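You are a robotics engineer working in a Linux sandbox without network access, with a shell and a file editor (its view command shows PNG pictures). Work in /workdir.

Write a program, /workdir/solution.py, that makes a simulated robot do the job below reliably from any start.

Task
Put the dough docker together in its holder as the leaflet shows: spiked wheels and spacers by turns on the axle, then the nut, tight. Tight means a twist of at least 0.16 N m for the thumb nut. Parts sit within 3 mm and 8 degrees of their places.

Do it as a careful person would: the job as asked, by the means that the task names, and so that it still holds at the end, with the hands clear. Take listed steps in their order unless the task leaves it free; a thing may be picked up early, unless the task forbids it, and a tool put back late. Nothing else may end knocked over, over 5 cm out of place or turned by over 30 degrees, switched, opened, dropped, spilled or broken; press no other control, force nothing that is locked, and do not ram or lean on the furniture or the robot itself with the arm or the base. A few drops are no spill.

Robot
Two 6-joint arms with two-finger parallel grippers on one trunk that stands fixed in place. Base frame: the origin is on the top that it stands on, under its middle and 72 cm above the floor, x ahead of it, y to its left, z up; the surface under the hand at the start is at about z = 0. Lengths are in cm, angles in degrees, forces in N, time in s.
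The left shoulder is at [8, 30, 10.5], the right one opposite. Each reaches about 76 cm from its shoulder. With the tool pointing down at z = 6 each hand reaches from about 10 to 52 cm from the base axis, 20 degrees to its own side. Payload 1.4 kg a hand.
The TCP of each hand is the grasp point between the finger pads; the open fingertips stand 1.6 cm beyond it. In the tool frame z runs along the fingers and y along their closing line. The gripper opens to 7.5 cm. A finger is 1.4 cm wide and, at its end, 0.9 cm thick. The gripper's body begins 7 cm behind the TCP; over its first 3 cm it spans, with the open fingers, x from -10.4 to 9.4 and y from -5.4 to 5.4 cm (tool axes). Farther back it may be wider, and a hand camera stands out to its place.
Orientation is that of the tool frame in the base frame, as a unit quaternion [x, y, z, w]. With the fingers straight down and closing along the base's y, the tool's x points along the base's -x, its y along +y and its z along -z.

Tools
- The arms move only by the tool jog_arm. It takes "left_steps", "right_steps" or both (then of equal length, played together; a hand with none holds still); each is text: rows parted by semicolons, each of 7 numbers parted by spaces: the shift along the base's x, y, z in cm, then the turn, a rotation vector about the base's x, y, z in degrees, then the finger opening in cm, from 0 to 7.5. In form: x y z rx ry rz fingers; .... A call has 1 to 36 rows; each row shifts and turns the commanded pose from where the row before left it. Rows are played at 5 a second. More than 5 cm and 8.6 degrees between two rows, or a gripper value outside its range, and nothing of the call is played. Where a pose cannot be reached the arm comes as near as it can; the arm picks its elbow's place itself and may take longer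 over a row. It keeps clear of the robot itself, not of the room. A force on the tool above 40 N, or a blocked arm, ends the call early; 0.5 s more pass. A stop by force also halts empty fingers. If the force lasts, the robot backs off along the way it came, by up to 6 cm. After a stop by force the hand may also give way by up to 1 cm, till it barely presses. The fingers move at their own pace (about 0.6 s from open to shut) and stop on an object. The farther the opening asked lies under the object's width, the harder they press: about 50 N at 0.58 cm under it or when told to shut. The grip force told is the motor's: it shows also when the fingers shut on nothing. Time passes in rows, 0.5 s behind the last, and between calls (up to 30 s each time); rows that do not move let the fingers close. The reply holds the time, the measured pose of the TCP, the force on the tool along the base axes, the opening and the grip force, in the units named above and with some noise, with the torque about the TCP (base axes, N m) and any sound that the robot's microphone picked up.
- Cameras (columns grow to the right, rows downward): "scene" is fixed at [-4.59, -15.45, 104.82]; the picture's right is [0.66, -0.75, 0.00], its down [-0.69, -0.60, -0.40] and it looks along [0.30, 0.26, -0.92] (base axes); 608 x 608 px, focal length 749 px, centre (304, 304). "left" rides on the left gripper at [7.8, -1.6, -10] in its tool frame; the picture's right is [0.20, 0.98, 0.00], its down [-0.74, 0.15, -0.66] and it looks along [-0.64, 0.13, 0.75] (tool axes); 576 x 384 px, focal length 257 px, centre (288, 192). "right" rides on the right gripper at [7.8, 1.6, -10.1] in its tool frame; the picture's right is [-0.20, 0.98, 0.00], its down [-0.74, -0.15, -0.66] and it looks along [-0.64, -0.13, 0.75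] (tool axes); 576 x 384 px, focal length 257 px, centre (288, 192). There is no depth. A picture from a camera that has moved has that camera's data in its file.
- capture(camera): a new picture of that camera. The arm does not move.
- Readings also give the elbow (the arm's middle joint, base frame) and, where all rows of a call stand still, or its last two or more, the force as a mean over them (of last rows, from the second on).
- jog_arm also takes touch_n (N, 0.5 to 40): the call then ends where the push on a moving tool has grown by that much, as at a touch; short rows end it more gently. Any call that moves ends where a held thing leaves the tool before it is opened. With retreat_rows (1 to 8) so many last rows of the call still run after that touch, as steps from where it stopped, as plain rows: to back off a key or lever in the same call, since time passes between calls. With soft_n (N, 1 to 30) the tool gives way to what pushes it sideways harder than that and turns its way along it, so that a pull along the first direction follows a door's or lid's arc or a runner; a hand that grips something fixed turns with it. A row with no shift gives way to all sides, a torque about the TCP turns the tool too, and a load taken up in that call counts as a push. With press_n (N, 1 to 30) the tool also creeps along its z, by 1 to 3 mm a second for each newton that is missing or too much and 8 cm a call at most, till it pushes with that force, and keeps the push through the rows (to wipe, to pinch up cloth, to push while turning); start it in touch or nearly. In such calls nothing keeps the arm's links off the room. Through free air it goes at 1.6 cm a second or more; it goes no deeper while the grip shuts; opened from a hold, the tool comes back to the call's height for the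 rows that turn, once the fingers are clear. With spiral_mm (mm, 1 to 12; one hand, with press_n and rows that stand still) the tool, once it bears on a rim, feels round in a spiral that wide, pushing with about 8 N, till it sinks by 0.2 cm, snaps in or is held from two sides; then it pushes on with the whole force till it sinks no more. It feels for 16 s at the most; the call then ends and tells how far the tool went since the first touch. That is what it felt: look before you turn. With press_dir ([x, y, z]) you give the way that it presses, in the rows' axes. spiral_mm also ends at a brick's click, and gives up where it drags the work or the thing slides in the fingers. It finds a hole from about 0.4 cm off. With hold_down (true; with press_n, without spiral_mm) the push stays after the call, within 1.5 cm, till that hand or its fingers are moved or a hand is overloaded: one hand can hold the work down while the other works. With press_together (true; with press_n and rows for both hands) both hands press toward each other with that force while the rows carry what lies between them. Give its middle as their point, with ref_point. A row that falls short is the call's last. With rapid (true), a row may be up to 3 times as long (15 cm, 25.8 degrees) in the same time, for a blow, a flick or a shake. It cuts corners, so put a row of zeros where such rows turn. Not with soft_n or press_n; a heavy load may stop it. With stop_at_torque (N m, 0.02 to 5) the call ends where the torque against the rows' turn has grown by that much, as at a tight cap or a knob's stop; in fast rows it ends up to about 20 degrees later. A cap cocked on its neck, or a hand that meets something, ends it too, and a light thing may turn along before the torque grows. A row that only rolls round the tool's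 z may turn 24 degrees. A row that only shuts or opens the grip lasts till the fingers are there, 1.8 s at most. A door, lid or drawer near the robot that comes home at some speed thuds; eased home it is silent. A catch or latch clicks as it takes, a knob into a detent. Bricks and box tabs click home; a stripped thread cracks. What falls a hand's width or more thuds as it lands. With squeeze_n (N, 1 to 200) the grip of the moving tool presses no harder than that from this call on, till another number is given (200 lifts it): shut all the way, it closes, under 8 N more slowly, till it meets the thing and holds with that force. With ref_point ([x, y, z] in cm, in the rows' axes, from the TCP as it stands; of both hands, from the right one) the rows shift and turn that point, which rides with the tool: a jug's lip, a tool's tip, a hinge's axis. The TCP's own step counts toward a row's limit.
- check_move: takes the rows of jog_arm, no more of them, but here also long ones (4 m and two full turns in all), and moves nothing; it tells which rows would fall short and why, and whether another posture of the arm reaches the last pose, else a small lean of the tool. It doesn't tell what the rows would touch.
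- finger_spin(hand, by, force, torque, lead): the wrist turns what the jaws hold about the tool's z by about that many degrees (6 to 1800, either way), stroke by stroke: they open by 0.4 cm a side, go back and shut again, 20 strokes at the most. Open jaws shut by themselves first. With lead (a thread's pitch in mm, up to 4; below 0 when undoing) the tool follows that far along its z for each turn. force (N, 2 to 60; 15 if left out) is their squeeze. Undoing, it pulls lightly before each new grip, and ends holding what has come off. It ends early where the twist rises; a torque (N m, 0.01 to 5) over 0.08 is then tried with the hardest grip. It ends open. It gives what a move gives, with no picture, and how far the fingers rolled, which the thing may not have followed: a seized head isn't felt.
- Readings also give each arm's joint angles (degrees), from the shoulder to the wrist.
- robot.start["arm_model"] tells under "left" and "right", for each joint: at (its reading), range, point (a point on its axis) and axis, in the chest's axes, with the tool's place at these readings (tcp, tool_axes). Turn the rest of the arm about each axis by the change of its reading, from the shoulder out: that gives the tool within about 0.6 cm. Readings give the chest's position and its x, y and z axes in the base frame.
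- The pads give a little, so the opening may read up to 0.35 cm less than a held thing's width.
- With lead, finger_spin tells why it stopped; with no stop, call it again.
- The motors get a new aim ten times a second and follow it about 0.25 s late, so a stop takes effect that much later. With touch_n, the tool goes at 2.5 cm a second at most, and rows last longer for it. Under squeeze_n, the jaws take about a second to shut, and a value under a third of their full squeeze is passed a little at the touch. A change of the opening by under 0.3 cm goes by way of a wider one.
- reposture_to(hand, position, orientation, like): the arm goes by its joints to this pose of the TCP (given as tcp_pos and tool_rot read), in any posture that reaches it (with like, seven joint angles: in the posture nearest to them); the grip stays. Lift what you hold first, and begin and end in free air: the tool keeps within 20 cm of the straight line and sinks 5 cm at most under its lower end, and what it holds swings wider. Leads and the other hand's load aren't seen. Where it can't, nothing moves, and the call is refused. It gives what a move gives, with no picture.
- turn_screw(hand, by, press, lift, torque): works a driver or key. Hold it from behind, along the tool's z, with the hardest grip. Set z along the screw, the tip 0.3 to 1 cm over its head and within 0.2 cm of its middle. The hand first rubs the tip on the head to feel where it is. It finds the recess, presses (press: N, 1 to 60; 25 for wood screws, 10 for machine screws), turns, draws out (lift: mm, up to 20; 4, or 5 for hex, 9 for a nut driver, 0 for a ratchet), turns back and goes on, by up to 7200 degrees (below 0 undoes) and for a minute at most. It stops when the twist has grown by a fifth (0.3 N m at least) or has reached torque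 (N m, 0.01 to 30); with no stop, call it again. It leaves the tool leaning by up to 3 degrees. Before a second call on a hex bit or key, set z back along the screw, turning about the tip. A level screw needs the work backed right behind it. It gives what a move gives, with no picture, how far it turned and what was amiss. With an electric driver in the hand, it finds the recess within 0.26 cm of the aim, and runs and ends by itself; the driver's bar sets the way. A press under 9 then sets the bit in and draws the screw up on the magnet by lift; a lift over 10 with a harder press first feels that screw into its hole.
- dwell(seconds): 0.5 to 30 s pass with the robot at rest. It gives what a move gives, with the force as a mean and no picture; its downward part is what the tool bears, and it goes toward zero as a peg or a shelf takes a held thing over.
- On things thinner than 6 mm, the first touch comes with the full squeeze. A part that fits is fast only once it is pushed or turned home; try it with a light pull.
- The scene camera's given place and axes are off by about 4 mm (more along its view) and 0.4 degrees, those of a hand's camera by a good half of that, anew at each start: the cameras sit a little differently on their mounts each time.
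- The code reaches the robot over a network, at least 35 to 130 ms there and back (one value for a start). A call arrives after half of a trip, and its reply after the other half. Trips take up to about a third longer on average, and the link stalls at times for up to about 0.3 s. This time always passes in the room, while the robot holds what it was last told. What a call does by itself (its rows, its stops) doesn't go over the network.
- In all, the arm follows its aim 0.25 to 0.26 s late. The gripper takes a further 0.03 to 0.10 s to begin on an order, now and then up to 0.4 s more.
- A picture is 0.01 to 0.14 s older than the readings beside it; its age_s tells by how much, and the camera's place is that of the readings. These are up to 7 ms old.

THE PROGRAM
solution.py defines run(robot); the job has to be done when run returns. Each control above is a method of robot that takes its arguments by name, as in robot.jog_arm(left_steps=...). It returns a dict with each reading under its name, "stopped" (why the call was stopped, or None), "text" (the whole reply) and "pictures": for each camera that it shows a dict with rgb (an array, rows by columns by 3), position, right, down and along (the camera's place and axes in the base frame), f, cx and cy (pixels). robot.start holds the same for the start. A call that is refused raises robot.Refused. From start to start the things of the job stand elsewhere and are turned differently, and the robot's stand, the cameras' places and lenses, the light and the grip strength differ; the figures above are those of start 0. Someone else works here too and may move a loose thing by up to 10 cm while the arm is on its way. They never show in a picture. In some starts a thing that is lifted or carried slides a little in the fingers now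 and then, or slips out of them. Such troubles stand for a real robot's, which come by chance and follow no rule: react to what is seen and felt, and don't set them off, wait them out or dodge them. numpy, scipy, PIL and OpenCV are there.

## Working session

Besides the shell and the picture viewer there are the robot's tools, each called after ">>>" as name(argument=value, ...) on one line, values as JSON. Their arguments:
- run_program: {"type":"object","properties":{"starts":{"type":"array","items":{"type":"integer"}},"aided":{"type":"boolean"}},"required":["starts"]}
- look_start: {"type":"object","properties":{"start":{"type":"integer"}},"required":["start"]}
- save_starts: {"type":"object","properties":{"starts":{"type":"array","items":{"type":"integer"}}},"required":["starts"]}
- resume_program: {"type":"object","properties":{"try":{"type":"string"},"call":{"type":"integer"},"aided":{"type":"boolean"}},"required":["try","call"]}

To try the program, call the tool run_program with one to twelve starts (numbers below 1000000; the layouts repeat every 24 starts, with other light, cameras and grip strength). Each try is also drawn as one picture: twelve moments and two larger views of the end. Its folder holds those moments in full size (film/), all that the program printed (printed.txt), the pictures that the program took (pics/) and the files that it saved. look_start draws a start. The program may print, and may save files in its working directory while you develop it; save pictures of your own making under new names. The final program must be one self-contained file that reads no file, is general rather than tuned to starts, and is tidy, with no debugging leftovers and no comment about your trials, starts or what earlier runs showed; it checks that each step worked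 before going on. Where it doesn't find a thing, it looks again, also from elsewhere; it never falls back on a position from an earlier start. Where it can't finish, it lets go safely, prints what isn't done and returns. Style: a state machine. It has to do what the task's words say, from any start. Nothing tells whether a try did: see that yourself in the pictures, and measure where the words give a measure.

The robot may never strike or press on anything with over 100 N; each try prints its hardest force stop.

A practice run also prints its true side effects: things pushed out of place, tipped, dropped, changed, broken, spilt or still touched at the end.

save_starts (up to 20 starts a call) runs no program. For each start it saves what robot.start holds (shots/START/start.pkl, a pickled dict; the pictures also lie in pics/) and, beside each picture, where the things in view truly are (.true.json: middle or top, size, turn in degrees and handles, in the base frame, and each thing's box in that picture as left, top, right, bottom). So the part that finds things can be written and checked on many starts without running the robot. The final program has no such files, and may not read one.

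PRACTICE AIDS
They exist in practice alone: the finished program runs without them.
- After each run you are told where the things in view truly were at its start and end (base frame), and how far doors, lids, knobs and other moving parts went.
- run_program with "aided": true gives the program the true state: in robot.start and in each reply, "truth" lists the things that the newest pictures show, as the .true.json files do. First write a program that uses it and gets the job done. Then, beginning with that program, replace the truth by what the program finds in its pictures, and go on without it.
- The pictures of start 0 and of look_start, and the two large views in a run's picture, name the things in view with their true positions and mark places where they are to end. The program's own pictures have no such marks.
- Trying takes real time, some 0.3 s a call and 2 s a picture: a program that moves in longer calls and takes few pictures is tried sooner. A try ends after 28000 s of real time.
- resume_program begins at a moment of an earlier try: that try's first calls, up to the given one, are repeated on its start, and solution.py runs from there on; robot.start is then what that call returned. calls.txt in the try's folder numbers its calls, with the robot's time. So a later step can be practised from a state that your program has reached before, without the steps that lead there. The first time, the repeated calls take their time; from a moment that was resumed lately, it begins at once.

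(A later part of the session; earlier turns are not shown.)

>>> run_program(starts=[0], aided=true)

```text
start 0: the program ran to its end; ended at 12 s after 12 calls; force stops 0; side effects: none; picture: runs/003_start0/film.png
truly, at the start (base frame, cm): spiked wheel middle [6.8, 14.6, 0.7], turned 77.0 degrees; spacer middle [18.0, -6.4, 0.6], turned 61.0 degrees; spiked wheel middle [18.6, 17.7, 0.7], turned 120.0 degrees; spacer middle [11.9, -4.0, 0.6], turned -147.0 degrees; spiked wheel middle [21.3, 8.5, 0.7], turned -12.0 degrees; spacer middle [23.5, -8.1, 0.6], turned 54.0 degrees; spiked wheel middle [33.3, 24.3, 0.7], turned -145.0 degrees; spacer middle [24.3, -13.3, 0.6], turned -151.0 degrees; spiked wheel middle [39.6, 14.8, 0.7], turned 154.0 degrees; thumb nut middle [31.0, -7.7, 0.9], turned -56.0 degrees; roof panel middle [38.0, -25.0, 4.9], turned -90.0 degrees; roof panel middle [42.5, -25.0, 4.9], turned -90.0 degrees; window gable middle [33.5, -25.0, 5.7], turned -90.0 degrees; door gable middle [29.0, -25.0, 5.7], turned -90.0 degrees; large panel holder middle [31.3, -25.0, 1.0], turned -90.0 degrees; gingerbread wall middle [24.5, -25.0, 3.3], turned -90.0 degrees
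truly, at the end (base frame, cm): spiked wheel middle [6.8, 14.6, 0.7], turned 77.0 degrees; spacer middle [18.0, -6.4, 0.6], turned 61.0 degrees; spiked wheel middle [18.6, 17.7, 0.7], turned 120.0 degrees; spacer middle [11.9, -4.0, 0.6], turned -147.0 degrees; spiked wheel middle [21.3, 8.5, 0.7], turned -12.0 degrees; spacer middle [23.5, -8.1, 0.6], turned 54.0 degrees; spiked wheel middle [33.3, 24.3, 0.7], turned -145.0 degrees; spacer middle [24.3, -13.3, 0.6], turned -151.0 degrees; spiked wheel middle [39.6, 14.8, 0.7], turned 154.0 degrees; thumb nut middle [31.0, -7.7, 0.9], turned -56.0 degrees; docker frame middle [31.8, 2.0, 8.3], turned 0.0 degrees; roof panel middle [38.0, -25.0, 4.9], turned -90.0 degrees; roof panel middle [42.5, -25.0, 4.9], turned -90.0 degrees; window gable middle [33.5, -25.0, 5.7], turned -90.0 degrees; door gable middle [29.0, -25.0, 5.7], turned -90.0 degrees; large panel holder middle [31.3, -25.0, 1.0], turned -90.0 degrees
 'centre': [18.6, 17.7, 0.7], 'size': [5.8, 5.8, 1.4], 'yaw': 120.0, 'tilt': 0, 'foot_top_z': [0.0, 1.4]}, {'name': 'spacer', 'centre': [11.9, -4.0, 0.6], 'size': [1.9, 1.9, 1.2], 'yaw': -147.0, 'tilt': 0, 'foot_top_z': [0.0, 1.2]}, {'name': 'spiked wheel', 'centre': [21.3, 8.5, 0.7], 'size': [5.8, 5.8, 1.4], 'yaw': -12.0, 'tilt': 0, 'foot_top_z': [0.0, 1.4]}, {'name': 'spacer', 'centre': [23.5, -8.1, 0.6], 'size': [1.9, 1.9, 1.2], 'yaw': 54.0, 'tilt': 0, 'foot_top_z': [0.0, 1.2]}, {'name': 'spiked wheel', 'centre': [33.3, 24.3, 0.7], 'size': [5.8, 5.8, 1.4], 'yaw': -145.0, 'tilt': 0, 'foot_top_z': [0.0, 1.4]}, {'name': 'spacer', 'centre': [24.3, -13.3, 0.6], 'size': [1.9, 1.9, 1.2], 'yaw': -151.0, 'tilt': 0, 'foot_top_z': [0.0, 1.2]}, {'name': 'spiked wheel', 'centre': [39.6, 14.8, 0.7], 'size': [5.8, 5.8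, 1.4], 'yaw': 154.0, 'tilt': 0, 'foot_top_z': [0.0, 1.4]}, {'name': 'thumb nut', 'centre': [31.0, -7.7, 0.9], 'size': [3.2, 3.2, 1.7], 'yaw': -56.0, 'tilt': 0, 'foot_top_z': [0.0, 1.7]}, {'name': 'roof panel', 'centre': [38.0, -25.0, 4.9], 'size': [13.2, 0.6, 8.1], 'yaw': -90.0, 'tilt': 0, 'foot_top_z': [0.8, 8.9]}, {'name': 'roof panel', 'centre': [42.5, -25.0, 4.9], 'size': [13.2, 0.6, 8.1], 'yaw': -90.0, 'tilt': 0, 'foot_top_z': [0.8, 8.9]}, {'name': 'window gable', 'centre': [33.5, -25.0, 5.7], 'size': [14.1, 0.6, 9.8], 'yaw': -90.0, 'tilt': 0, 'foot_top_z': [0.8, 10.6]}, {'name': 'docker frame', 'centre': [31.7, 2.0, 8.3], 'size': [19.2, 2.4, 14.2], 'yaw': 0.0, 'tilt': 0, 'foot_top_z': [1.2, 15.4]}, {'name': 'door gable', 'centre': [29.0, -25.0, 5.7], 'size': [14.1, 0.6, 9.8], 'yaw': -90.0, 'tilt': 0, 'foot_top_z': [0.8, 10.6]}, {'name': 'large panel holder', 'centre': [31.3, -25.0, 1.0], 'size': [16.0, 26.0, 1.9], 'yaw': -90.0, 'tilt': 0, 'foot_top_z': [0.0, 1.9]}]
go left [23, 2, 20] -> [26.04, 5.97, 15.43] [ 5.57 -4.19  0.64] [3.8, 13.5, 5.3] None [] 0.93
cap left 1.26 ['stopped', 'text', 'taken', 'truth', 'pictures']
cap scene 1.33 ['stopped', 'text', 'taken', 'truth', 'pictures']
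go left [23, 2, 18] -> [23.93, 3.4, 12.95] [ 1.46 -0.16  1.78] [3.8, -3.1, 9.0] None [] 1.97
cap left 1.35 ['stopped', 'text', 'taken', 'truth', 'pictures']
go left [23, 2, 18] -> [23.83, 2.48, 11.29] [ 0.8   0.92 -0.57] [-1.0, -0.2, -0.6] None [] 2.8
cap left 1.55 ['stopped', 'text', 'taken', 'truth', 'pictures']
go left [36, 2, 18] -> [36.32, 2.3, 11.6] [-0.46 -0.69  0.23] [-7.9, 5.1, -3.7] None [] 1.18
cap left 1.16 ['stopped', 'text', 'taken', 'truth', 'pictures']
```

```bash
cd /workdir; ls -R runs/003_start0; cut -c1-400 runs/003_start0/printed.txt; cut -c1-300 runs/003_start0/calls.txt
```

```text
runs/003_start0:
calls.txt
film
film.png
log.pkl
pics
printed.txt
solution.py

runs/003_start0/film:
00_0s.png
01_0s.png
02_5s.png
03_5s.png
04_5s.png
05_5s.png
06_10s.png
07_10s.png
08_10s.png
09_10s.png
10_12s.png
11_12s.png

runs/003_start0/pics:
000_left.json
000_left.png
000_right.json
000_right.png
000_scene.json
000_scene.png
003_left.json
003_left.png
005_left.json
005_left.png
006_scene.json
006_scene.png
008_left.json
008_left.png
011_left.json
011_left.png
013_left.json
013_left.png
/workdir/runs/003_start0 3.13.15 (main, Aug  5 2026, 12:25:43) [GCC 15.3.0]
['stopped', 'text', 'time', 'left_tcp_pos', 'left_tool_rot', 'left_wrist_force', 'left_torque', 'left_grip_width', 'left_grasp_force', 'left_joint angles', 'left_elbow', 'right_tcp_pos', 'right_tool_rot', 'right_wrist_force', 'right_torque', 'right_grip_width', 'right_grasp_force', 'right_joint angles', 'right_elbow', 'chest position', 'chest axes', 'truth', 'pictures', 'arm_model']
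[{'name': 'spiked wheel', 'centre': [6.8, 14.6, 0.7], 'size': [5.8, 5.8, 1.4], 'yaw': 77.0, 'tilt': 0, 'foot_top_z': [0.0, 1.4]}, {'name': 'spacer', 'centre': [18.0, -6.4, 0.6], 'size': [1.9, 1.9, 1.2], 'yaw': 61.0, 'tilt': 0, 'foot_top_z': [0.0, 1.2]}, {'name': 'spiked wheel', 'centre': [18.6, 17.7, 0.7], 'size': [5.8, 5.8, 1.4], 'yaw': 120.0, 'tilt': 0, 'foot_top_z': [0.0, 1.4]}, {'name': 'space
go left [38, 29, 22] -> [39.09, 29.3, 14.82] [-0.69  1.15 -0.23] [-0.3, 0.1, -2.1] None [] 0.86
time: 1.0
left_tcp_pos: [39.09, 29.3, 14.82]
left_tool_rot: [0.002, 1.0, -0.006, -0.01]
left_wrist_force: [-0.3, 0.1, -2.1]
left_torque: [-0.03, -0.09, -0.03]
left_grip_width: 7.49
left_grasp_force: 0.0
left_joint angles: [0.8, 25.0, 0.0, 68.9, 87.3, 89.3, 0.6]
left_elbow: [19.28, 29.7, 34.6]
left hand out of reach, approached as far as the arm can: row 2 (row 2: joint 4 at its end (1 is at the shoulder); short by 1.3 cm and 0.0 degrees)
right_tcp_pos: [39.79, -29.47, 12.09]
right_tool_rot: [0.001, 1.0, 0.005, -0.012]
right_wrist_force: [-0.3, 0.6, 0.8]
right_torque: [0.05, -0.01, 0.03]
right_grip_width: 7.48
right_grasp_force: 0.1
right_joint angles: [0.5, 26.1, 0.0, 73.6, 81.7, 89.4, 0.6]
right_elbow: [19.64, -30.03, 34.38]
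left joints allow a turn about the tool's z of: [120.0, -120.0]
chest position: [-0.0, -0.0, 10.5]
chest axes: [[1.0, 0.0, 0.0], [0.0, 1.0, 0.0], [0.0, 0.0, 1.0]]
go left [26, 8, 22] -> [26.85, 8.23, 15.43] [-0.57  0.73 -0.18] [-3.5, 4.4, -3.0] None [] 1.63
time: 3.4
left_tcp_pos: [26.85, 8.23, 15.43]
left_tool_rot: [0.384, 0.923, -0.007, -0.004]
left_wrist_force: [-3.5, 4.4, -3.0]
left_torque: [-0.07, 0.0, -0.06]
left_grip_width: 7.49
left_grasp_force: 0.0
left_joint angles: [45.7, 16.8, 0.0, 78.5, 84.7, 89.1, 0.6]
left_elbow: [12.85, 23.12, 35.51]
right_tcp_pos: [39.79, -29.47, 12.09]
right_tool_rot: [0.001, 1.0, 0.005, -0.012]
right_wrist_force: [0.5, -0.6, 0.0]
right_torque: [0.0, 0.02, -0.02]
right_grip_width: 7.48
right_grasp_force: 0.0
right_joint angles: [0.5, 26.1, 0.0, 73.6, 81.7, 89.4, 0.6]
right_elbow: [19.64, -30.03, 34.38]
left joints allow a turn about the tool's z of: [120.0, -120.0]
chest position: [-0.0, -0.0, 10.5]
chest axes: [[1.0, 0.0, 0.0], [0.0, 1.0, 0.0], [0.0, 0.0, 1.0]]
cap left 1.32 ['stopped', 'text', 'taken', 'truth', 'pictures']
taken
[{'name': 'spiked wheel', 'centre': [6.8, 14.6, 0.7], 'size': [5.8, 5.8, 1.4], 'yaw': 77.0, 'tilt': 0, 'foot_top_z': [0.0, 1.4]}, {'name': 'spacer', 'centre': [18.0, -6.4, 0.6], 'size': [1.9, 1.9, 1.2], 'yaw': 61.0, 'tilt': 0, 'foot_top_z': [0.0, 1.2]}, {'name': 'spiked wheel', 'centre': [18.6, 17.7, 0.7], 'size': [5.8, 5.8, 1.4], 'yaw': 120.0, 'tilt': 0, 'foot_top_z': [0.0, 1.4]}, {'name': 'space
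go left [23, 2, 20] -> [26.04, 5.97, 15.43] [ 5.57 -4.19  0.64] [3.8, 13.5, 5.3] None [] 0.93
cap left 1.26 ['stopped', 'text', 'taken', 'truth', 'pictures']
cap scene 1.33 ['stopped', 'text', 'taken', 'truth', 'pictures']
go left [23, 2, 18] -> [23.93, 3.4, 12.95] [ 1.46 -0.16  1.78] [3.8, -3.1, 9.0] None [] 1.97
cap left 1.35 ['stopped', 'text', 'taken', 'truth', 'pictures']
go left [23, 2, 18] -> [23.83, 2.48, 11.29] [ 0.8   0.92 -0.57] [-1.0, -0.2, -0.6] None [] 2.8
cap left 1.55 ['stopped', 'text', 'taken', 'truth', 'pictures']
go left [36, 2, 18] -> [36.32, 2.3, 11.6] [-0.46 -0.69  0.23] [-7.9, 5.1, -3.7] None [] 1.18
cap left 1.16 ['stopped', 'text', 'taken', 'truth', 'pictures']
1 1.0 s jog_arm
2 3.4 s jog_arm
3 3.5 s capture
4 4.7 s jog_arm
5 4.8 s capture
6 4.9 s capture
7 6.7 s jog_arm
8 6.8 s capture
9 10.2 s jog_arm
10 10.2 s capture
11 11.9 s jog_arm
12 12.0 s capture
```

View /workdir/runs/003_start0/film.png

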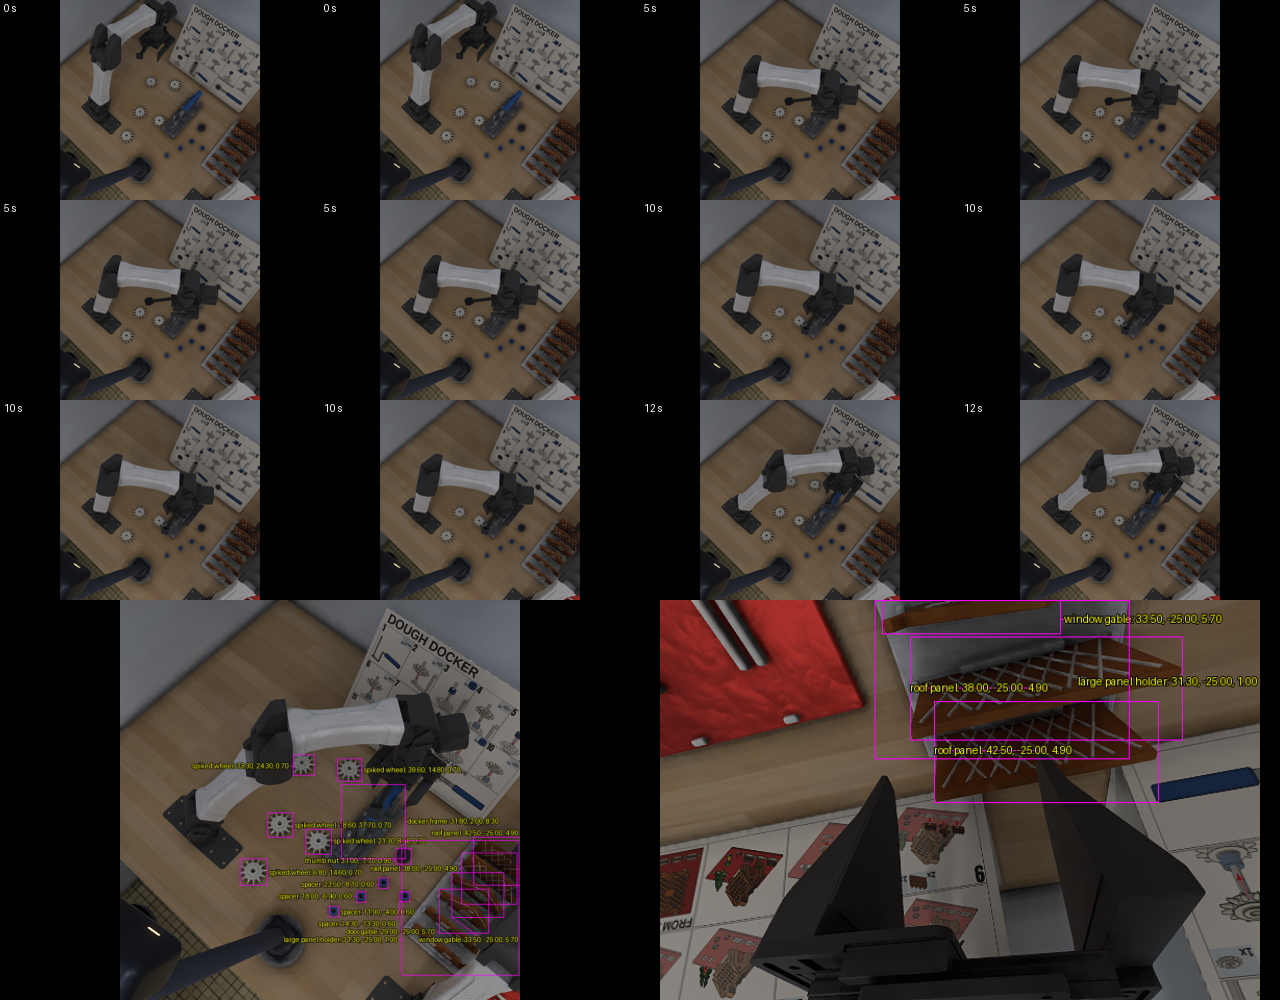

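```bash
cd /workdir; python3 -c "
from PIL import Image
import numpy as np
ims=[np.array(Image.open(f'runs/003_start0/pics/{n}_left.png').convert('RGB').resize((864,576),Image.LANCZOS)) for n in ['003','005','008','011']]
Image.fromarray(np.vstack([np.hstack(ims[:2]),np.hstack(ims[2:])])).save('v/a.png')
"
cat > kin.py <<'EOF'
import numpy as np
from scipy.spatial.transform import Rotation as Rot
from scipy.optimize import least_squares
class Kin:
    def __init__(s,m,chest=(0,0,10.5)):
        s.idx=[0,1,3,4,5,6]
        s.at=np.array(m['at'])[s.idx]; s.rng=np.array(m['range'])[s.idx]
        s.pt=np.array(m['point'])[s.idx]+chest; s.ax=np.array(m['axis'])[s.idx]
        s.ax/=np.linalg.norm(s.ax,axis=1)[:,None]
        s.tcp=np.array(m['tcp'])+chest; s.R=Rot.from_matrix(np.array(m['tool_axes']).T).as_matrix()
    def fk(s,q,full=False):
        R=np.eye(3); t=np.zeros(3); P=[];A=[]
        for i in range(6):
            P.append(R@s.pt[i]+t); A.append(R@s.ax[i])
            Ri=Rot.from_rotvec(s.ax[i]*np.radians(q[i]-s.at[i])).as_matrix()
            t=R@(s.pt[i]-Ri@s.pt[i])+t; R=R@Ri
        if full: return R@s.tcp+t,R@s.R,np.array(P),np.array(A)
        return R@s.tcp+t,R@s.R
    def ik(s,p,R,q0=None):
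        q=np.array(s.at if q0 is None else q0,float)
        for _ in range(60):
            pp,RR,P,A=s.fk(q,True)
            e=np.r_[p-pp,10*Rot.from_matrix(R@RR.T).as_rotvec()]
            if np.linalg.norm(e)<1e-4: break
            J=np.vstack([np.cross(A,pp-P).T,10*A.T])
            dq=np.degrees(np.linalg.solve(J.T@J+1e-2*np.eye(6),J.T@e))
            q+=dq*min(1,20/np.abs(dq).max())
        return q,np.linalg.norm(e),np.minimum(q-s.rng[:,0],s.rng[:,1]-q)
EOF
python3 -c "
import pickle,numpy as np
from kin import *
np.set_printoptions(precision=1,suppress=True,linewidth=200)
d=pickle.load(open('shots/0/start.pkl','rb'))
D=Rot.from_quat([0,1,0,0])
for h in ['left','right']:
  K=Kin(d['arm_model'][h])
  for ax in [(23.3,2),(28.3,7),(28.3,2),(23.3,7)]:
    b=K.pt[0]; az=np.degrees(np.arctan2(ax[1]-b[1],ax[0]-b[0]))
    print(h,ax,'az',az,'r',np.hypot(ax[1]-b[1],ax[0]-b[0]))
    for tilt in [0,5,10,15,20,30]:
      out=[]
      for yaw in [0,-30,30,-60,60,-90,90,-115,115]:
        R=(Rot.from_euler('z',az,degrees=True)*Rot.from_euler('y',-tilt,degrees=True)*Rot.from_euler('z',yaw,degrees=True)*D).as_matrix()
        zmax=np.nan;q=None
        for z in np.arange(8,34,0.2):
            q,e,m=K.ik(np.array([*ax,z]),R,q)
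            if e<1e-2 and m.min()>0: zmax=z
            elif z>9 and not np.isnan(zmax): break
        out.append(zmax)
      print('  tilt',tilt,np.array(out))
"
```

```text
left (23.3, 2) az -58.28985813113726 r 32.91337114304763
  tilt 0 [15.6 16.  16.  16.4 16.4 17.2 17.2 17.6 17.6]
  tilt 5 [18.2 18.4 18.4 19.  19.  19.6 19.6 20.2 20.2]
  tilt 10 [20.6 20.8 20.8 21.4 21.4 22.2 22.2 22.8 22.8]
  tilt 15 [23.  23.2 23.2 24.  24.  24.8 24.8 25.4 25.4]
  tilt 20 [25.4 25.8 25.8 26.4 26.4 27.4 27.4 28.  28. ]
  tilt 30 [30.4 30.6 30.6 31.4 31.6 32.6 32.6 33.6 33.6]
left (28.3, 7) az -45.885294786981774 r 32.03576126768334
  tilt 0 [16.  16.2 16.2 16.8 16.8 17.4 17.4 17.6 17.6]
  tilt 5 [18.4 18.6 18.6 19.2 19.2 19.8 19.8 20.2 20.2]
  tilt 10 [20.8 21.  21.  21.6 21.6 22.2 22.4 22.8 22.8]
  tilt 15 [23.2 23.4 23.4 24.  24.  24.8 24.8 25.4 25.4]
  tilt 20 [25.6 25.8 25.8 26.6 26.6 27.4 27.4 28.  28. ]
  tilt 30 [30.4 30.8 30.8 31.6 31.6 32.6 32.6 33.4 33.4]
left (28.3, 2) az -51.46518234063977 r 35.79511139806664
  tilt 0 [14.2 14.6 14.6 15.2 15.2 16.2 16.2 16.8 16.8]
  tilt 5 [17.  17.2 17.2 18.  18.  19.  19.  19.6 19.6]
  tilt 10 [19.6 19.8 19.8 20.6 20.6 21.6 21.6 22.4 22.4]
  tilt 15 [22.2 22.4 22.4 23.2 23.2 24.4 24.4 25.2 25.2]
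  tilt 20 [24.6 25.  25.  26.  26.  27.  27.  28.  28. ]
  tilt 30 [29.8 30.  30.  31.2 31.2 32.4 32.4 33.6 33.6]
left (23.3, 7) az -53.050469633349195 r 28.780027797067884
  tilt 0 [17.2 17.2 17.2 17.6 17.6 17.8 17.8 18.  18. ]
  tilt 5 [19.2 19.4 19.4 19.8 19.8 20.  20.2 20.2 20.2]
  tilt 10 [21.4 21.6 21.6 22.  22.  22.4 22.4 22.6 22.6]
  tilt 15 [23.8 23.8 23.8 24.4 24.4 24.8 24.8 25.2 25.2]
  tilt 20 [26.  26.2 26.2 26.6 26.6 27.2 27.2 27.6 27.6]
  tilt 30 [30.6 30.8 30.8 31.4 31.4 32.4 32.4 33.  33. ]
right (23.3, 2) az 61.60323575643195 r 36.37705320665763
  tilt 0 [13.8 14.2 14.2 15.  15.  16.  16.  16.6 16.6]
  tilt 5 [16.6 17.  17.  17.8 17.8 18.8 18.8 19.4 19.4]
  tilt 10 [19.2 19.6 19.6 20.4 20.4 21.4 21.4 22.2 22.2]
  tilt 15 [21.8 22.2 22.2 23.2 23.2 24.2 24.2 25.  25. ]
  tilt 20 [24.4 24.8 24.8 25.8 25.8 27.  27.  27.8 27.8]
  tilt 30 [29.6 30.  30.  31.  31.  32.4 32.4 33.6 33.6]
right (28.3, 7) az 58.92251638522109 r 43.20057869982762
  tilt 0 [ nan  8.4  8.4 10.  10.  12.  12.  13.4 13.4]
  tilt 5 [11.4 12.  12.  13.4 13.4 15.4 15.4 16.6 16.6]
  tilt 10 [14.6 15.2 15.2 16.8 16.8 18.6 18.6 20.  20. ]
  tilt 15 [17.8 18.4 18.4 19.8 19.8 21.6 21.6 23.  23. ]
  tilt 20 [20.8 21.4 21.4 22.8 22.8 24.6 24.6 26.2 26.2]
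  tilt 30 [26.4 27.  27.  28.6 28.6 30.4 30.4 32.  32. ]
right (28.3, 2) az 55.1283236268068 r 39.00371777151506
  tilt 0 [12.  12.4 12.4 13.4 13.4 14.8 14.8 15.6 15.6]
  tilt 5 [15.  15.4 15.4 16.4 16.4 17.8 17.8 18.6 18.6]
  tilt 10 [17.8 18.2 18.2 19.4 19.4 20.6 20.6 21.6 21.6]
  tilt 15 [20.6 21.  21.  22.2 22.2 23.4 23.4 24.6 24.6]
  tilt 20 [23.4 23.8 23.8 24.8 24.8 26.4 26.4 27.4 27.4]
  tilt 30 [28.6 29.  29.  30.2 30.2 31.8 31.8 33.2 33.2]
right (23.3, 7) az 64.94073426256865 r 40.84470589929618
  tilt 0 [10.2 10.8 10.8 12.2 12.2 13.6 13.6 14.8  nan]
  tilt 5 [13.6 14.  14.  15.2 15.2 16.8 16.8 17.8  nan]
  tilt 10 [16.6 17.2 17.2 18.4 18.4 19.8 19.8 21.   nan]
  tilt 15 [19.6 20.  20.  21.2 21.2 22.8 22.8 24.   nan]
  tilt 20 [22.4 22.8 22.8 24.2 24.2 25.6 25.6 27.   nan]
  tilt 30 [27.8 28.2 28.2 29.6 29.6 31.4 31.4 32.8  nan]
```

View /workdir/v/a.png

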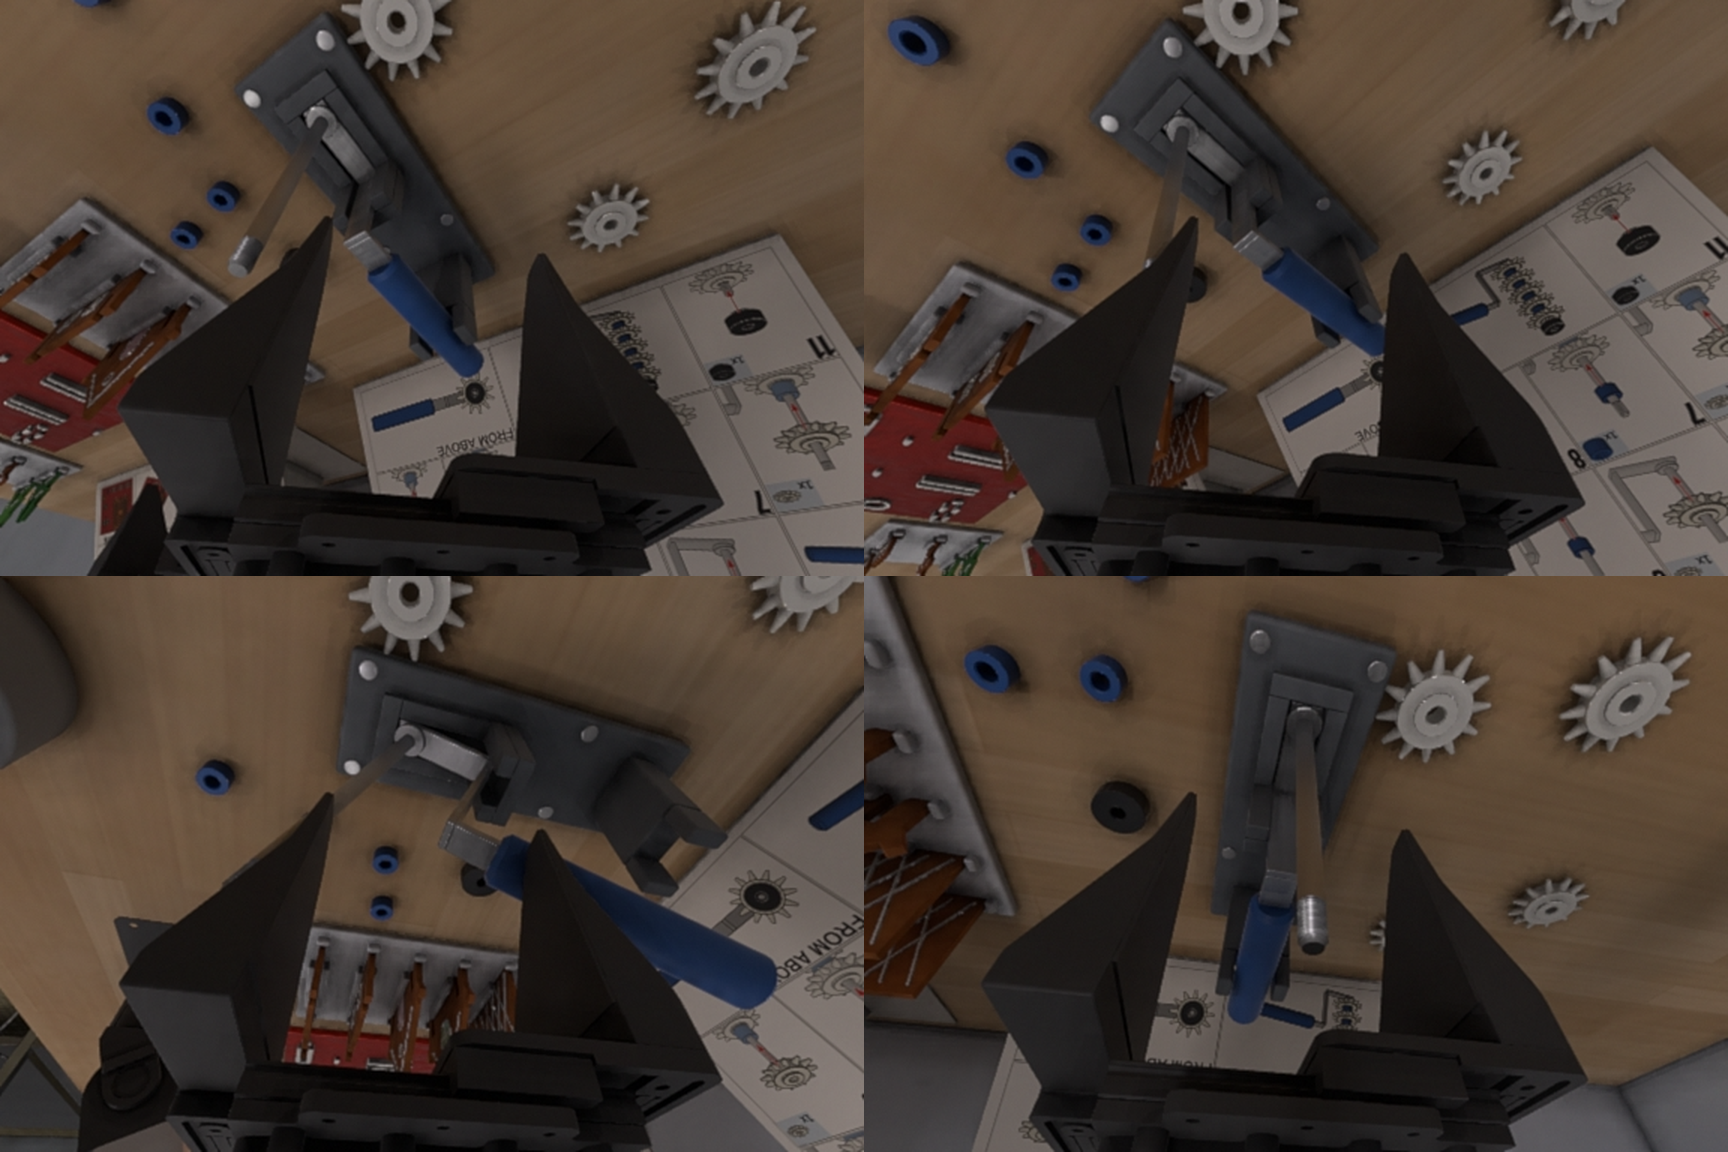

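```bash
cd /workdir; cat > dev.py <<'EOF'
import numpy as np, pickle, time, os, sys
from scipy.spatial.transform import Rotation as Rot
sys.path.insert(0,'/workdir')
from kin import Kin
np.set_printoptions(precision=2,suppress=True,linewidth=200)
D=Rot.from_quat([0,1,0,0])
BASE={'left':np.array([6,30.]),'right':np.array([6,-30.])}
def ori(h,p,tilt=0,yaw=0,side=0):
    az=np.degrees(np.arctan2(p[1]-BASE[h][1],p[0]-BASE[h][0]))
    return Rot.from_euler('z',az+yaw,degrees=True)*Rot.from_euler('y',-tilt,degrees=True)*Rot.from_euler('x',side,degrees=True)*D
class Dev:
    def __init__(s,robot):
        s.robot=robot; s.r=dict(robot.start); s.log=[('start',robot.start)]
        s.g={h:min(7.5,s.r[h+'_grip_width']+0.02) for h in BASE}
    def pose(s,h): return np.array(s.r[h+'_tcp_pos']),Rot.from_quat(s.r[h+'_tool_rot'])
    def call(s,name,**kw):
        r=getattr(s.robot,name)(**kw)
        if 'time' in r: s.r=r
        s.log.append((name,kw,r)); return r
    def rows(s,h,rows,**kw):
        return s.call('jog_arm',**{h+'_steps':'; '.join(' '.join('%.3f'%v for v in r) for r in rows)},**kw)
    def rel(s,h,d,w=(0,0,0),g=None,n=None,still=0,step=2.5,**kw):
        d=np.array(d,float); w=np.array(w,float)
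        if g is not None: s.g[h]=g
        if n is None: n=int(max(1,np.ceil(np.linalg.norm(d)/step),np.ceil(np.linalg.norm(w)/7)))
        return s.rows(h,[[*(d/n),*(w/n),s.g[h]]]*n+[[0]*6+[s.g[h]]]*still,**kw)
    def go(s,h,p,R,g=None,quiet=False,**kw):
        p0,R0=s.pose(h)
        r=s.rel(h,np.array(p)-p0,(R*R0.inv()).as_rotvec(degrees=True),g,**kw)
        p1,R1=s.pose(h)
        if not quiet: print('go',h,np.array(p),'err',p1-p,(R1*R.inv()).as_rotvec(degrees=True),r[h+'_wrist_force'],r['stopped'],s.extra(r))
        return r
    def extra(s,r):
        keys=[k for k in r if k not in('text','pictures')]
        return [l for l in r['text'].split('\n') if l.split(':')[0] not in keys and 'joints allow' not in l]
    def cap(s,c,tag=''):
        r=s.robot.capture(camera=c); s.log.append(('capture',dict(camera=c,tag=tag,read={k:v for k,v in s.r.items() if k not in('pictures','text','truth')}),r)); return r
    def save(s): pickle.dump(s.log,open('log.pkl','wb'))
EOF
cat > solution.py <<'EOF'
import sys; sys.path.insert(0,'/workdir')
from dev import *
def run(robot):
    d=Dev(robot)
    def go(h,p,t=20,y=0,s=0,**k): return d.go(h,p,ori(h,p,t,y,s),**k)
    go('left',[38,28,20],25)
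    go('left',[23.3,2,22],25)
    h='left'
    for ax in range(3):
        e=np.eye(3)[ax]
        p0,R0=d.pose(h); c=0
        for st in [.2]*6+[-.2]*10+[.2]*4:
            d.rel(h,e*st); c+=st
            p,R=d.pose(h)
            print(ax,'%.1f'%c,p-p0,(R*R0.inv()).as_rotvec(degrees=True),d.r[h+'_wrist_force'],d.r[h+'_joint angles'])
    for k in range(3):
        r=d.call('dwell',seconds=1); print(d.pose(h)[0]-p0)
    for p,t,y,s in [([23.3,2,22],25,0,0),([23.3,2,19],20,0,0),([23.3,2,19],20,30,0),([23.3,2,19],20,-30,0),([23.3,2,21],20,0,10),([23.3,2,21],20,0,-10),([28,-4,21],25,0,0),([30,8,20],15,0,0),([20,12,18],10,0,0),([26,16,12],0,0,0),([26,16,12],0,40,0),([26,16,12],10,-40,0),([20,18,8],15,0,0),([36,20,12],10,0,0),([36,20,12],10,-60,0),([33.3,24.3,6],20,0,0),([38,28,16],15,0,0)]:
        go('left',p,t,y,s); d.cap('left')
    go('right',[38,-28,20],25)
    for p,t,y,s in [([23.3,2,22],25,0,0),([23.3,2,19],20,0,0),([23.3,2,19],25,30,0),([23.3,2,19],25,-30,0),([23.3,2,21],25,0,10),([23.3,2,21],25,0,-10),([28,4,21],30,0,0),([30,-6,19],20,0,0),([20,-6,18],15,0,0),([18,-6,12],0,0,0),([18,-6,12],0,40,0),([16,-6,12],10,-40,0),([14,-6,7],20,0,0),([14,-6,16],20,0,0)]:
        go('right',p,t,y,s); d.cap('right')
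    d.save()
EOF
```

```text
(no output)
```

>>> run_program(starts=[0])

```text
start 0: the program ran to its end; ended at 118 s after 128 calls; force stops 0; side effects: none; picture: runs/004_start0/film.png
truly, at the start (base frame, cm): spiked wheel middle [6.8, 14.6, 0.7], turned 77.0 degrees; spacer middle [18.0, -6.4, 0.6], turned 61.0 degrees; spiked wheel middle [18.6, 17.7, 0.7], turned 120.0 degrees; spacer middle [11.9, -4.0, 0.6], turned -147.0 degrees; spiked wheel middle [21.3, 8.5, 0.7], turned -12.0 degrees; spacer middle [23.5, -8.1, 0.6], turned 54.0 degrees; spiked wheel middle [33.3, 24.3, 0.7], turned -145.0 degrees; spacer middle [24.3, -13.3, 0.6], turned -151.0 degrees; spiked wheel middle [39.6, 14.8, 0.7], turned 154.0 degrees; thumb nut middle [31.0, -7.7, 0.9], turned -56.0 degrees; roof panel middle [38.0, -25.0, 4.9], turned -90.0 degrees; roof panel middle [42.5, -25.0, 4.9], turned -90.0 degrees; window gable middle [33.5, -25.0, 5.7], turned -90.0 degrees; door gable middle [29.0, -25.0, 5.7], turned -90.0 degrees; large panel holder middle [31.3, -25.0, 1.0], turned -90.0 degrees; gingerbread wall middle [24.5, -25.0, 3.3], turned -90.0 degrees
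truly, at the end (base frame, cm): spiked wheel middle [6.8, 14.6, 0.7], turned 77.0 degrees; spacer middle [18.0, -6.4, 0.6], turned 61.0 degrees; spiked wheel middle [18.6, 17.7, 0.7], turned 120.0 degrees; spacer middle [11.9, -4.0, 0.6], turned -147.0 degrees; spiked wheel middle [21.3, 8.5, 0.7], turned -12.0 degrees; spacer middle [23.5, -8.1, 0.6], turned 54.0 degrees; spiked wheel middle [33.3, 24.3, 0.7], turned -145.0 degrees; spacer middle [24.3, -13.3, 0.6], turned -151.0 degrees; spiked wheel middle [39.6, 14.8, 0.7], turned 154.0 degrees; thumb nut middle [31.0, -7.7, 0.9], turned -56.0 degrees; docker frame middle [31.8, 2.0, 8.3], turned 0.0 degrees; gingerbread wall middle [20.0, -25.0, 3.3], turned -90.0 degrees; gingerbread wall middle [24.5, -25.0, 3.3], turned -90.0 degrees; door gable middle [29.0, -25.0, 5.7], turned -90.0 degrees; window gable middle [33.5, -25.0, 5.7], turned -90.0 degrees; large panel holder middle [31.3, -25.0, 1.0], turned -90.0 degrees
 -0.05  0.44] [-1.24 -0.03 -0.89] [1.1, 1.4, -0.8] None []
go left [23.3  2.  21. ] err [-0.06 -0.08  0.28] [ 0.38 -0.91  0.48] [-1.2, 0.8, -0.3] None []
go left [28 -4 21] err [-0.34  0.65 -0.42] [ 0.89  1.35 -0.42] [-3.5, 7.0, -6.5] None []
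go left [30  8 20] err [ 0.44 -1.03 -0.25] [-0.67 -0.29 -0.14] [4.2, -5.4, 3.4] None []
go left [20 12 18] err [0.35 0.19 0.41] [-0.23 -0.48  0.35] [3.0, -2.3, 3.0] None []
go left [26 16 12] err [-0.54  0.4   0.35] [ 0.48 -0.39 -0.17] [-1.2, 0.0, 1.7] None []
go left [26 16 12] err [ 0.09  0.01 -0.49] [ 0.66  0.72 -0.65] [1.6, -1.4, 0.8] None []
go left [26 16 12] err [ 0.11  0.12 -0.12] [0.48 1.33 1.29] [-1.1, 0.9, -0.7] None []
go left [20 18  8] err [-0.36 -0.33  0.11] [-0.46 -0.08 -1.17] [3.1, -2.9, 2.4] None []
go left [36 20 12] err [ 0.11 -0.04  0.06] [ 0.08 -1.06 -0.26] [-4.6, 1.6, -2.6] None []
go left [36 20 12] err [ 0.29  0.36 -0.02] [ 0.86 -0.84  1.15] [0.3, 0.8, 0.3] None []
go left [33.3 24.3  6. ] err [-0.26 -0.57 -0.15] [-1.08  1.   -1.35] [4.9, -1.3, 1.7] None []
go left [38 28 16] err [-0.2  -0.08  0.11] [-0.12 -1.45 -0.25] [-6.3, -0.9, -5.1] None []
go right [ 38 -28  20] err [-0.04 -0.11 -0.15] [ 0.46  0.53 -0.42] [5.9, -1.4, 3.9] None []
go right [23.3  2.  22. ] err [ 0.11 -0.2   0.19] [ 0.78 -0.87 -0.45] [-2.8, -5.5, -5.4] None []
go right [23.3  2.  19. ] err [0.06 0.42 0.56] [ 0.69 -0.55  0.32] [0.5, 0.4, 1.7] None []
go right [23.3  2.  19. ] err [-0.15  0.02 -0.86] [-2.24  0.49  0.17] [0.5, 2.1, 1.6] None []
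go right [23.3  2.  19. ] err [ 0.04 -0.23  0.49] [ 0.77 -0.8   0.89] [-1.5, -5.3, -4.0] None []
go right [23.3  2.  21. ] err [-0.09  0.14  0.02] [-0.02 -1.01 -0.7 ] [-3.2, -3.4, -3.9] None []
go right [23.3  2.  21. ] err [-0.01 -0.03 -0.2 ] [-0.07  0.85  0.34] [-1.4, -7.8, -6.4] None []
go right [28  4 21] err [-0.28 -0.34  0.01] [-1.15 -0.21 -0.68] [-3.7, -5.2, -5.8] None []
go right [30 -6 19] err [ 0.58  0.79 -0.19] [ 0.68 -0.3   0.1 ] [-0.7, 1.8, 1.2] None []
go right [20 -6 18] err [-0.03  0.1   0.13] [0.17 0.09 0.34] [2.4, 3.6, 3.1] None []
go right [18 -6 12] err [-0.05 -0.11  0.56] [ 1.16 -0.36 -0.09] [0.2, -2.4, 0.4] None []
go right [18 -6 12] err [-0.1  -0.56 -0.35] [-2.43 -0.86 -0.93] [0.1, 0.5, 1.1] None []
go right [16 -6 12] err [-0.25  0.25 -0.19] [-0.01 -0.3   1.43] [1.8, 3.5, 1.5] None []
go right [14 -6  7] err [ 0.36 -0.23 -0.02] [-0.02 -0.16 -1.28] [1.2, 3.1, 1.8] None []
go right [14 -6 16] err [ 0.02  0.16 -0.3 ] [ 0.88 -0.13  0.08] [-1.5, -3.5, -3.9] None []
```

```bash
cd /workdir; head -66 runs/004_start0/printed.txt | cut -c1-150
```

```text
go left [38 28 20] err [-0.08  0.04 -0.18] [-0.53  0.87  0.28] [4.9, 0.4, 4.4] None []
go left [23.3  2.  22. ] err [0.03 0.2  0.13] [-0.71 -0.77  0.28] [-2.0, 4.4, -4.8] None []
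0 0.2 [ 0.2  -0.19  0.07] [-0.04 -0.13 -0.14] [-1.9, 2.1, -3.2] [58.1, 1.7, 0.0, 81.6, 70.6, 90.3, -0.1]
0 0.4 [ 0.32 -0.27  0.12] [-0.1  -0.23 -0.13] [-1.9, 3.7, -3.1] [58.0, 1.9, 0.0, 81.3, 70.6, 90.3, -0.3]
0 0.6 [ 0.42 -0.3   0.11] [-0.04 -0.42 -0.24] [-3.4, 4.4, -6.0] [58.0, 2.1, 0.0, 81.1, 70.7, 90.4, -0.6]
0 0.8 [ 0.67 -0.24  0.06] [ 0.13 -0.39 -0.33] [-2.7, 2.3, -3.1] [57.6, 2.3, 0.0, 80.9, 70.7, 90.3, -1.0]
0 1.0 [ 0.95 -0.21  0.07] [ 0.15 -0.53 -0.2 ] [-3.2, 1.6, -3.8] [57.2, 2.6, 0.0, 80.6, 70.7, 90.3, -1.3]
0 1.2 [ 1.17 -0.14  0.05] [ 0.32 -0.46 -0.13] [-2.2, 2.3, -1.9] [56.8, 2.8, 0.0, 80.5, 70.7, 90.2, -1.6]
0 1.0 [ 1.15 -0.2   0.07] [ 0.29 -0.73 -0.14] [-2.5, 3.3, -3.3] [56.9, 2.8, 0.0, 80.4, 70.7, 90.3, -1.6]
0 0.8 [ 1.08 -0.25  0.08] [ 0.22 -0.69 -0.26] [0.2, -0.6, 0.7] [57.0, 2.8, 0.0, 80.4, 70.7, 90.3, -1.6]
0 0.6 [ 1.03 -0.28  0.08] [ 0.27 -0.59 -0.27] [1.0, 0.0, 0.6] [57.2, 2.8, 0.0, 80.4, 70.7, 90.3, -1.5]
0 0.4 [ 0.81 -0.36  0.1 ] [ 0.21 -0.58 -0.55] [2.9, -1.5, 2.1] [57.6, 2.7, 0.0, 80.5, 70.7, 90.4, -1.3]
0 0.2 [ 0.57 -0.48  0.02] [ 0.22 -0.34 -0.59] [3.1, -3.0, 3.4] [58.0, 2.7, 0.0, 80.7, 70.6, 90.4, -0.9]
0 0.0 [ 0.42 -0.51 -0.06] [ 0.35 -0.15 -0.72] [2.2, -2.4, 1.4] [58.2, 2.7, 0.0, 80.8, 70.6, 90.4, -0.8]
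0 -0.2 [ 0.23 -0.6  -0.04] [ 0.25 -0.1  -0.74] [3.4, -3.6, 4.2] [58.5, 2.6, 0.0, 80.8, 70.6, 90.4, -0.5]
0 -0.4 [ 0.07 -0.55 -0.07] [ 0.31 -0.   -0.75] [1.9, -1.5, 0.8] [58.7, 2.4, 0.0, 81.1, 70.8, 90.4, -0.3]
0 -0.6 [-0.27 -0.61  0.01] [ 0.1   0.09 -0.85] [5.0, -4.7, 4.8] [59.2, 2.1, 0.0, 81.3, 70.7, 90.4, 0.2]
0 -0.8 [-0.51 -0.64  0.02] [ 0.1   0.09 -0.85] [2.9, -2.7, 2.7] [59.6, 1.9, 0.0, 81.5, 70.7, 90.5, 0.5]
0 -0.6 [-0.43 -0.6   0.  ] [ 0.11  0.11 -0.8 ] [0.8, -1.7, 1.1] [59.4, 1.9, 0.0, 81.5, 70.7, 90.5, 0.5]
0 -0.4 [-0.37 -0.56 -0.01] [ 0.09  0.12 -0.7 ] [0.6, -0.7, 1.5] [59.3, 1.9, 0.0, 81.5, 70.7, 90.5, 0.5]
0 -0.2 [-0.28 -0.54 -0.02] [ 0.2   0.09 -0.62] [-1.3, -0.2, 0.0] [59.2, 1.9, 0.0, 81.5, 70.7, 90.5, 0.4]
0 -0.0 [-0.02 -0.38 -0.01] [ 0.25  0.06 -0.4 ] [-0.4, 0.3, -1.2] [58.7, 2.0, 0.0, 81.4, 70.8, 90.4, 0.1]
1 0.2 [0.05 0.04 0.01] [0. 0. 0.] [-0.7, -1.2, 0.8] [58.6, 2.0, 0.0, 81.5, 70.8, 90.4, 0.0]
1 0.4 [0.11 0.08 0.02] [-0.11 -0.19  0.02] [1.3, -5.1, 4.2] [58.4, 1.9, 0.0, 81.5, 70.8, 90.4, -0.2]
1 0.6 [ 0.09  0.2  -0.01] [-0.04 -0.07  0.07] [1.6, -4.0, 2.5] [58.4, 1.7, 0.0, 81.7, 70.8, 90.4, -0.3]
1 0.8 [0.13 0.5  0.  ] [ 0.06 -0.13  0.09] [0.3, -2.3, 2.0] [58.1, 1.2, 0.0, 82.2, 70.7, 90.4, -0.5]
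1 1.0 [ 0.19  0.66 -0.03] [ 0.11 -0.32 -0.03] [0.5, -3.0, 2.8] [57.8, 1.0, 0.0, 82.5, 70.7, 90.4, -0.8]
1 1.2 [ 0.24  1.01 -0.03] [ 0.18 -0.36  0.09] [0.5, -3.3, 2.3] [57.5, 0.4, 0.0, 83.1, 70.7, 90.3, -1.1]
1 1.0 [ 0.23  0.98 -0.04] [ 0.29 -0.39  0.17] [0.7, -0.7, -0.3] [57.5, 0.5, 0.0, 83.0, 70.7, 90.4, -1.0]
1 0.8 [ 0.17  0.94 -0.04] [ 0.36 -0.33  0.  ] [-0.2, 0.1, -1.2] [57.6, 0.5, 0.0, 83.0, 70.7, 90.4, -1.0]
1 0.6 [ 0.13  0.89 -0.02] [ 0.23 -0.38 -0.1 ] [-1.0, 1.6, -4.5] [57.8, 0.5, 0.0, 83.0, 70.8, 90.4, -1.0]
1 0.4 [0.17 0.75 0.06] [ 0.05 -0.41 -0.02] [-0.9, 4.0, -1.8] [57.9, 0.8, 0.0, 82.6, 70.7, 90.4, -1.0]
1 0.2 [0.22 0.54 0.07] [ 0.06 -0.45 -0.17] [-0.9, 3.9, -3.8] [58.0, 1.2, 0.0, 82.1, 70.8, 90.4, -0.9]
1 0.0 [0.2  0.35 0.05] [ 0.04 -0.31 -0.3 ] [-1.3, 3.3, -2.8] [58.2, 1.5, 0.0, 81.8, 70.8, 90.5, -0.8]
1 -0.2 [0.19 0.13 0.08] [ 0.04 -0.31 -0.3 ] [-1.8, 4.7, -5.3] [58.4, 1.9, 0.0, 81.4, 70.8, 90.5, -0.6]
1 -0.4 [ 0.2  -0.06  0.09] [-0.13 -0.34 -0.21] [-1.4, 3.1, -4.0] [58.5, 2.2, 0.0, 81.0, 70.8, 90.5, -0.5]
1 -0.6 [ 0.19 -0.35  0.16] [-0.22 -0.32 -0.39] [-0.8, 4.3, -3.3] [58.7, 2.7, 0.0, 80.4, 70.8, 90.5, -0.3]
1 -0.8 [ 0.22 -0.53  0.07] [-0.05 -0.25 -0.32] [-1.5, 5.3, -5.8] [58.8, 3.2, 0.0, 80.0, 70.8, 90.5, -0.1]
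1 -0.6 [ 0.22 -0.54  0.09] [-0.05 -0.25 -0.32] [-0.4, 1.9, -1.4] [58.8, 3.2, 0.0, 80.0, 70.8, 90.5, -0.2]
1 -0.4 [ 0.23 -0.53  0.09] [-0.05 -0.25 -0.32] [1.7, -1.2, 0.0] [58.8, 3.1, 0.0, 80.0, 70.8, 90.5, -0.2]
1 -0.2 [ 0.26 -0.46  0.02] [-0.05 -0.25 -0.32] [2.3, -2.1, 1.8] [58.7, 3.1, 0.0, 80.2, 70.8, 90.5, -0.2]
1 -0.0 [ 0.28 -0.29 -0.01] [ 0.09 -0.18 -0.16] [2.3, -3.2, 2.4] [58.5, 2.8, 0.0, 80.5, 70.8, 90.4, -0.3]
2 0.2 [-0.01  0.08 -0.04] [ 0.16  0.29 -0.04] [-1.0, -0.6, -0.7] [58.5, 2.9, 0.0, 80.5, 71.1, 90.4, -0.3]
2 0.4 [-0.09  0.24 -0.07] [0.48 0.4  0.04] [-1.0, 1.4, -3.5] [58.5, 2.9, 0.0, 80.5, 71.5, 90.4, -0.3]
2 0.6 [-0.1   0.26  0.15] [0.43 0.3  0.05] [0.0, 0.8, -1.6] [58.5, 2.9, 0.0, 79.9, 71.9, 90.4, -0.3]
2 0.8 [-0.16  0.29  0.5 ] [ 0.21  0.14 -0.  ] [-1.7, 0.3, -2.0] [58.5, 2.9, 0.0, 79.2, 72.4, 90.4, -0.3]
2 1.0 [-0.14  0.3   0.9 ] [0. 0. 0.] [-1.6, 1.9, -2.6] [58.5, 2.9, 0.0, 78.2, 73.0, 90.4, -0.3]
2 1.2 [-0.2   0.34  1.13] [-0.16 -0.07 -0.07] [-0.5, 2.6, -3.0] [58.6, 2.9, 0.0, 77.7, 73.5, 90.5, -0.3]
2 1.0 [-0.17  0.35  1.12] [-0.17 -0.03  0.09] [-0.9, 1.2, 0.4] [58.5, 2.9, 0.0, 77.7, 73.5, 90.4, -0.3]
2 0.8 [-0.17  0.39  1.05] [-0.1   0.05 -0.02] [0.2, -1.1, 2.9] [58.5, 2.9, 0.0, 77.9, 73.4, 90.4, -0.3]
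2 0.6 [-0.28  0.51  0.57] [0.63 0.44 0.05] [-0.3, -0.9, 1.3] [58.5, 2.9, 0.0, 78.9, 73.2, 90.4, -0.3]
2 0.4 [-0.3   0.48  0.29] [0.84 0.58 0.05] [1.2, -2.6, 2.3] [58.6, 2.9, 0.0, 79.6, 72.8, 90.5, -0.2]
2 0.2 [-0.26  0.46  0.04] [0.87 0.59 0.01] [1.9, -2.7, 2.3] [58.5, 2.8, 0.0, 80.2, 72.3, 90.4, -0.3]
2 0.0 [-0.27  0.43 -0.16] [0.87 0.59 0.01] [2.7, -3.8, 2.9] [58.6, 2.7, 0.0, 80.8, 71.8, 90.5, -0.2]
2 -0.2 [-0.24  0.47 -0.43] [ 0.93  0.69 -0.01] [-0.1, -0.1, 0.7] [58.5, 2.5, 0.0, 81.6, 71.3, 90.4, -0.3]
2 -0.4 [-0.28  0.38 -0.47] [0.87 0.59 0.01] [1.3, -2.3, 2.3] [58.6, 2.5, 0.0, 81.7, 71.1, 90.5, -0.2]
2 -0.6 [-0.31  0.43 -0.72] [ 1.01  0.61 -0.04] [1.2, -2.6, 2.0] [58.6, 2.3, 0.0, 82.6, 70.5, 90.5, -0.2]
2 -0.8 [-0.3   0.35 -0.94] [ 0.86  0.57 -0.05] [3.2, -5.5, 4.4] [58.7, 2.2, 0.0, 83.2, 69.9, 90.5, -0.2]
2 -0.6 [-0.26  0.42 -0.96] [1.03 0.64 0.02] [-0.4, -0.3, -1.1] [58.6, 2.2, 0.0, 83.2, 69.9, 90.5, -0.2]
2 -0.4 [-0.21  0.29 -0.77] [0.58 0.35 0.06] [-1.2, 0.5, -3.2] [58.6, 2.2, 0.0, 82.8, 69.9, 90.5, -0.2]
2 -0.2 [-0.16  0.19 -0.33] [ 0.21  0.14 -0.  ] [-1.3, 1.8, -1.9] [58.7, 2.2, 0.0, 81.9, 70.2, 90.5, -0.2]
2 -0.0 [-0.18  0.26 -0.27] [ 0.23  0.13 -0.1 ] [-1.0, 0.0, -2.1] [58.6, 2.2, 0.0, 81.8, 70.5, 90.5, -0.2]
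[-0.18  0.26 -0.26]
[-0.18  0.25 -0.25]
[-0.18  0.25 -0.24]
go left [23.3  2.  22. ] err [0.   0.03 0.19] [ 0.01 -0.43 -0.27] [-1.9, 2.3, -2.7] None []
```

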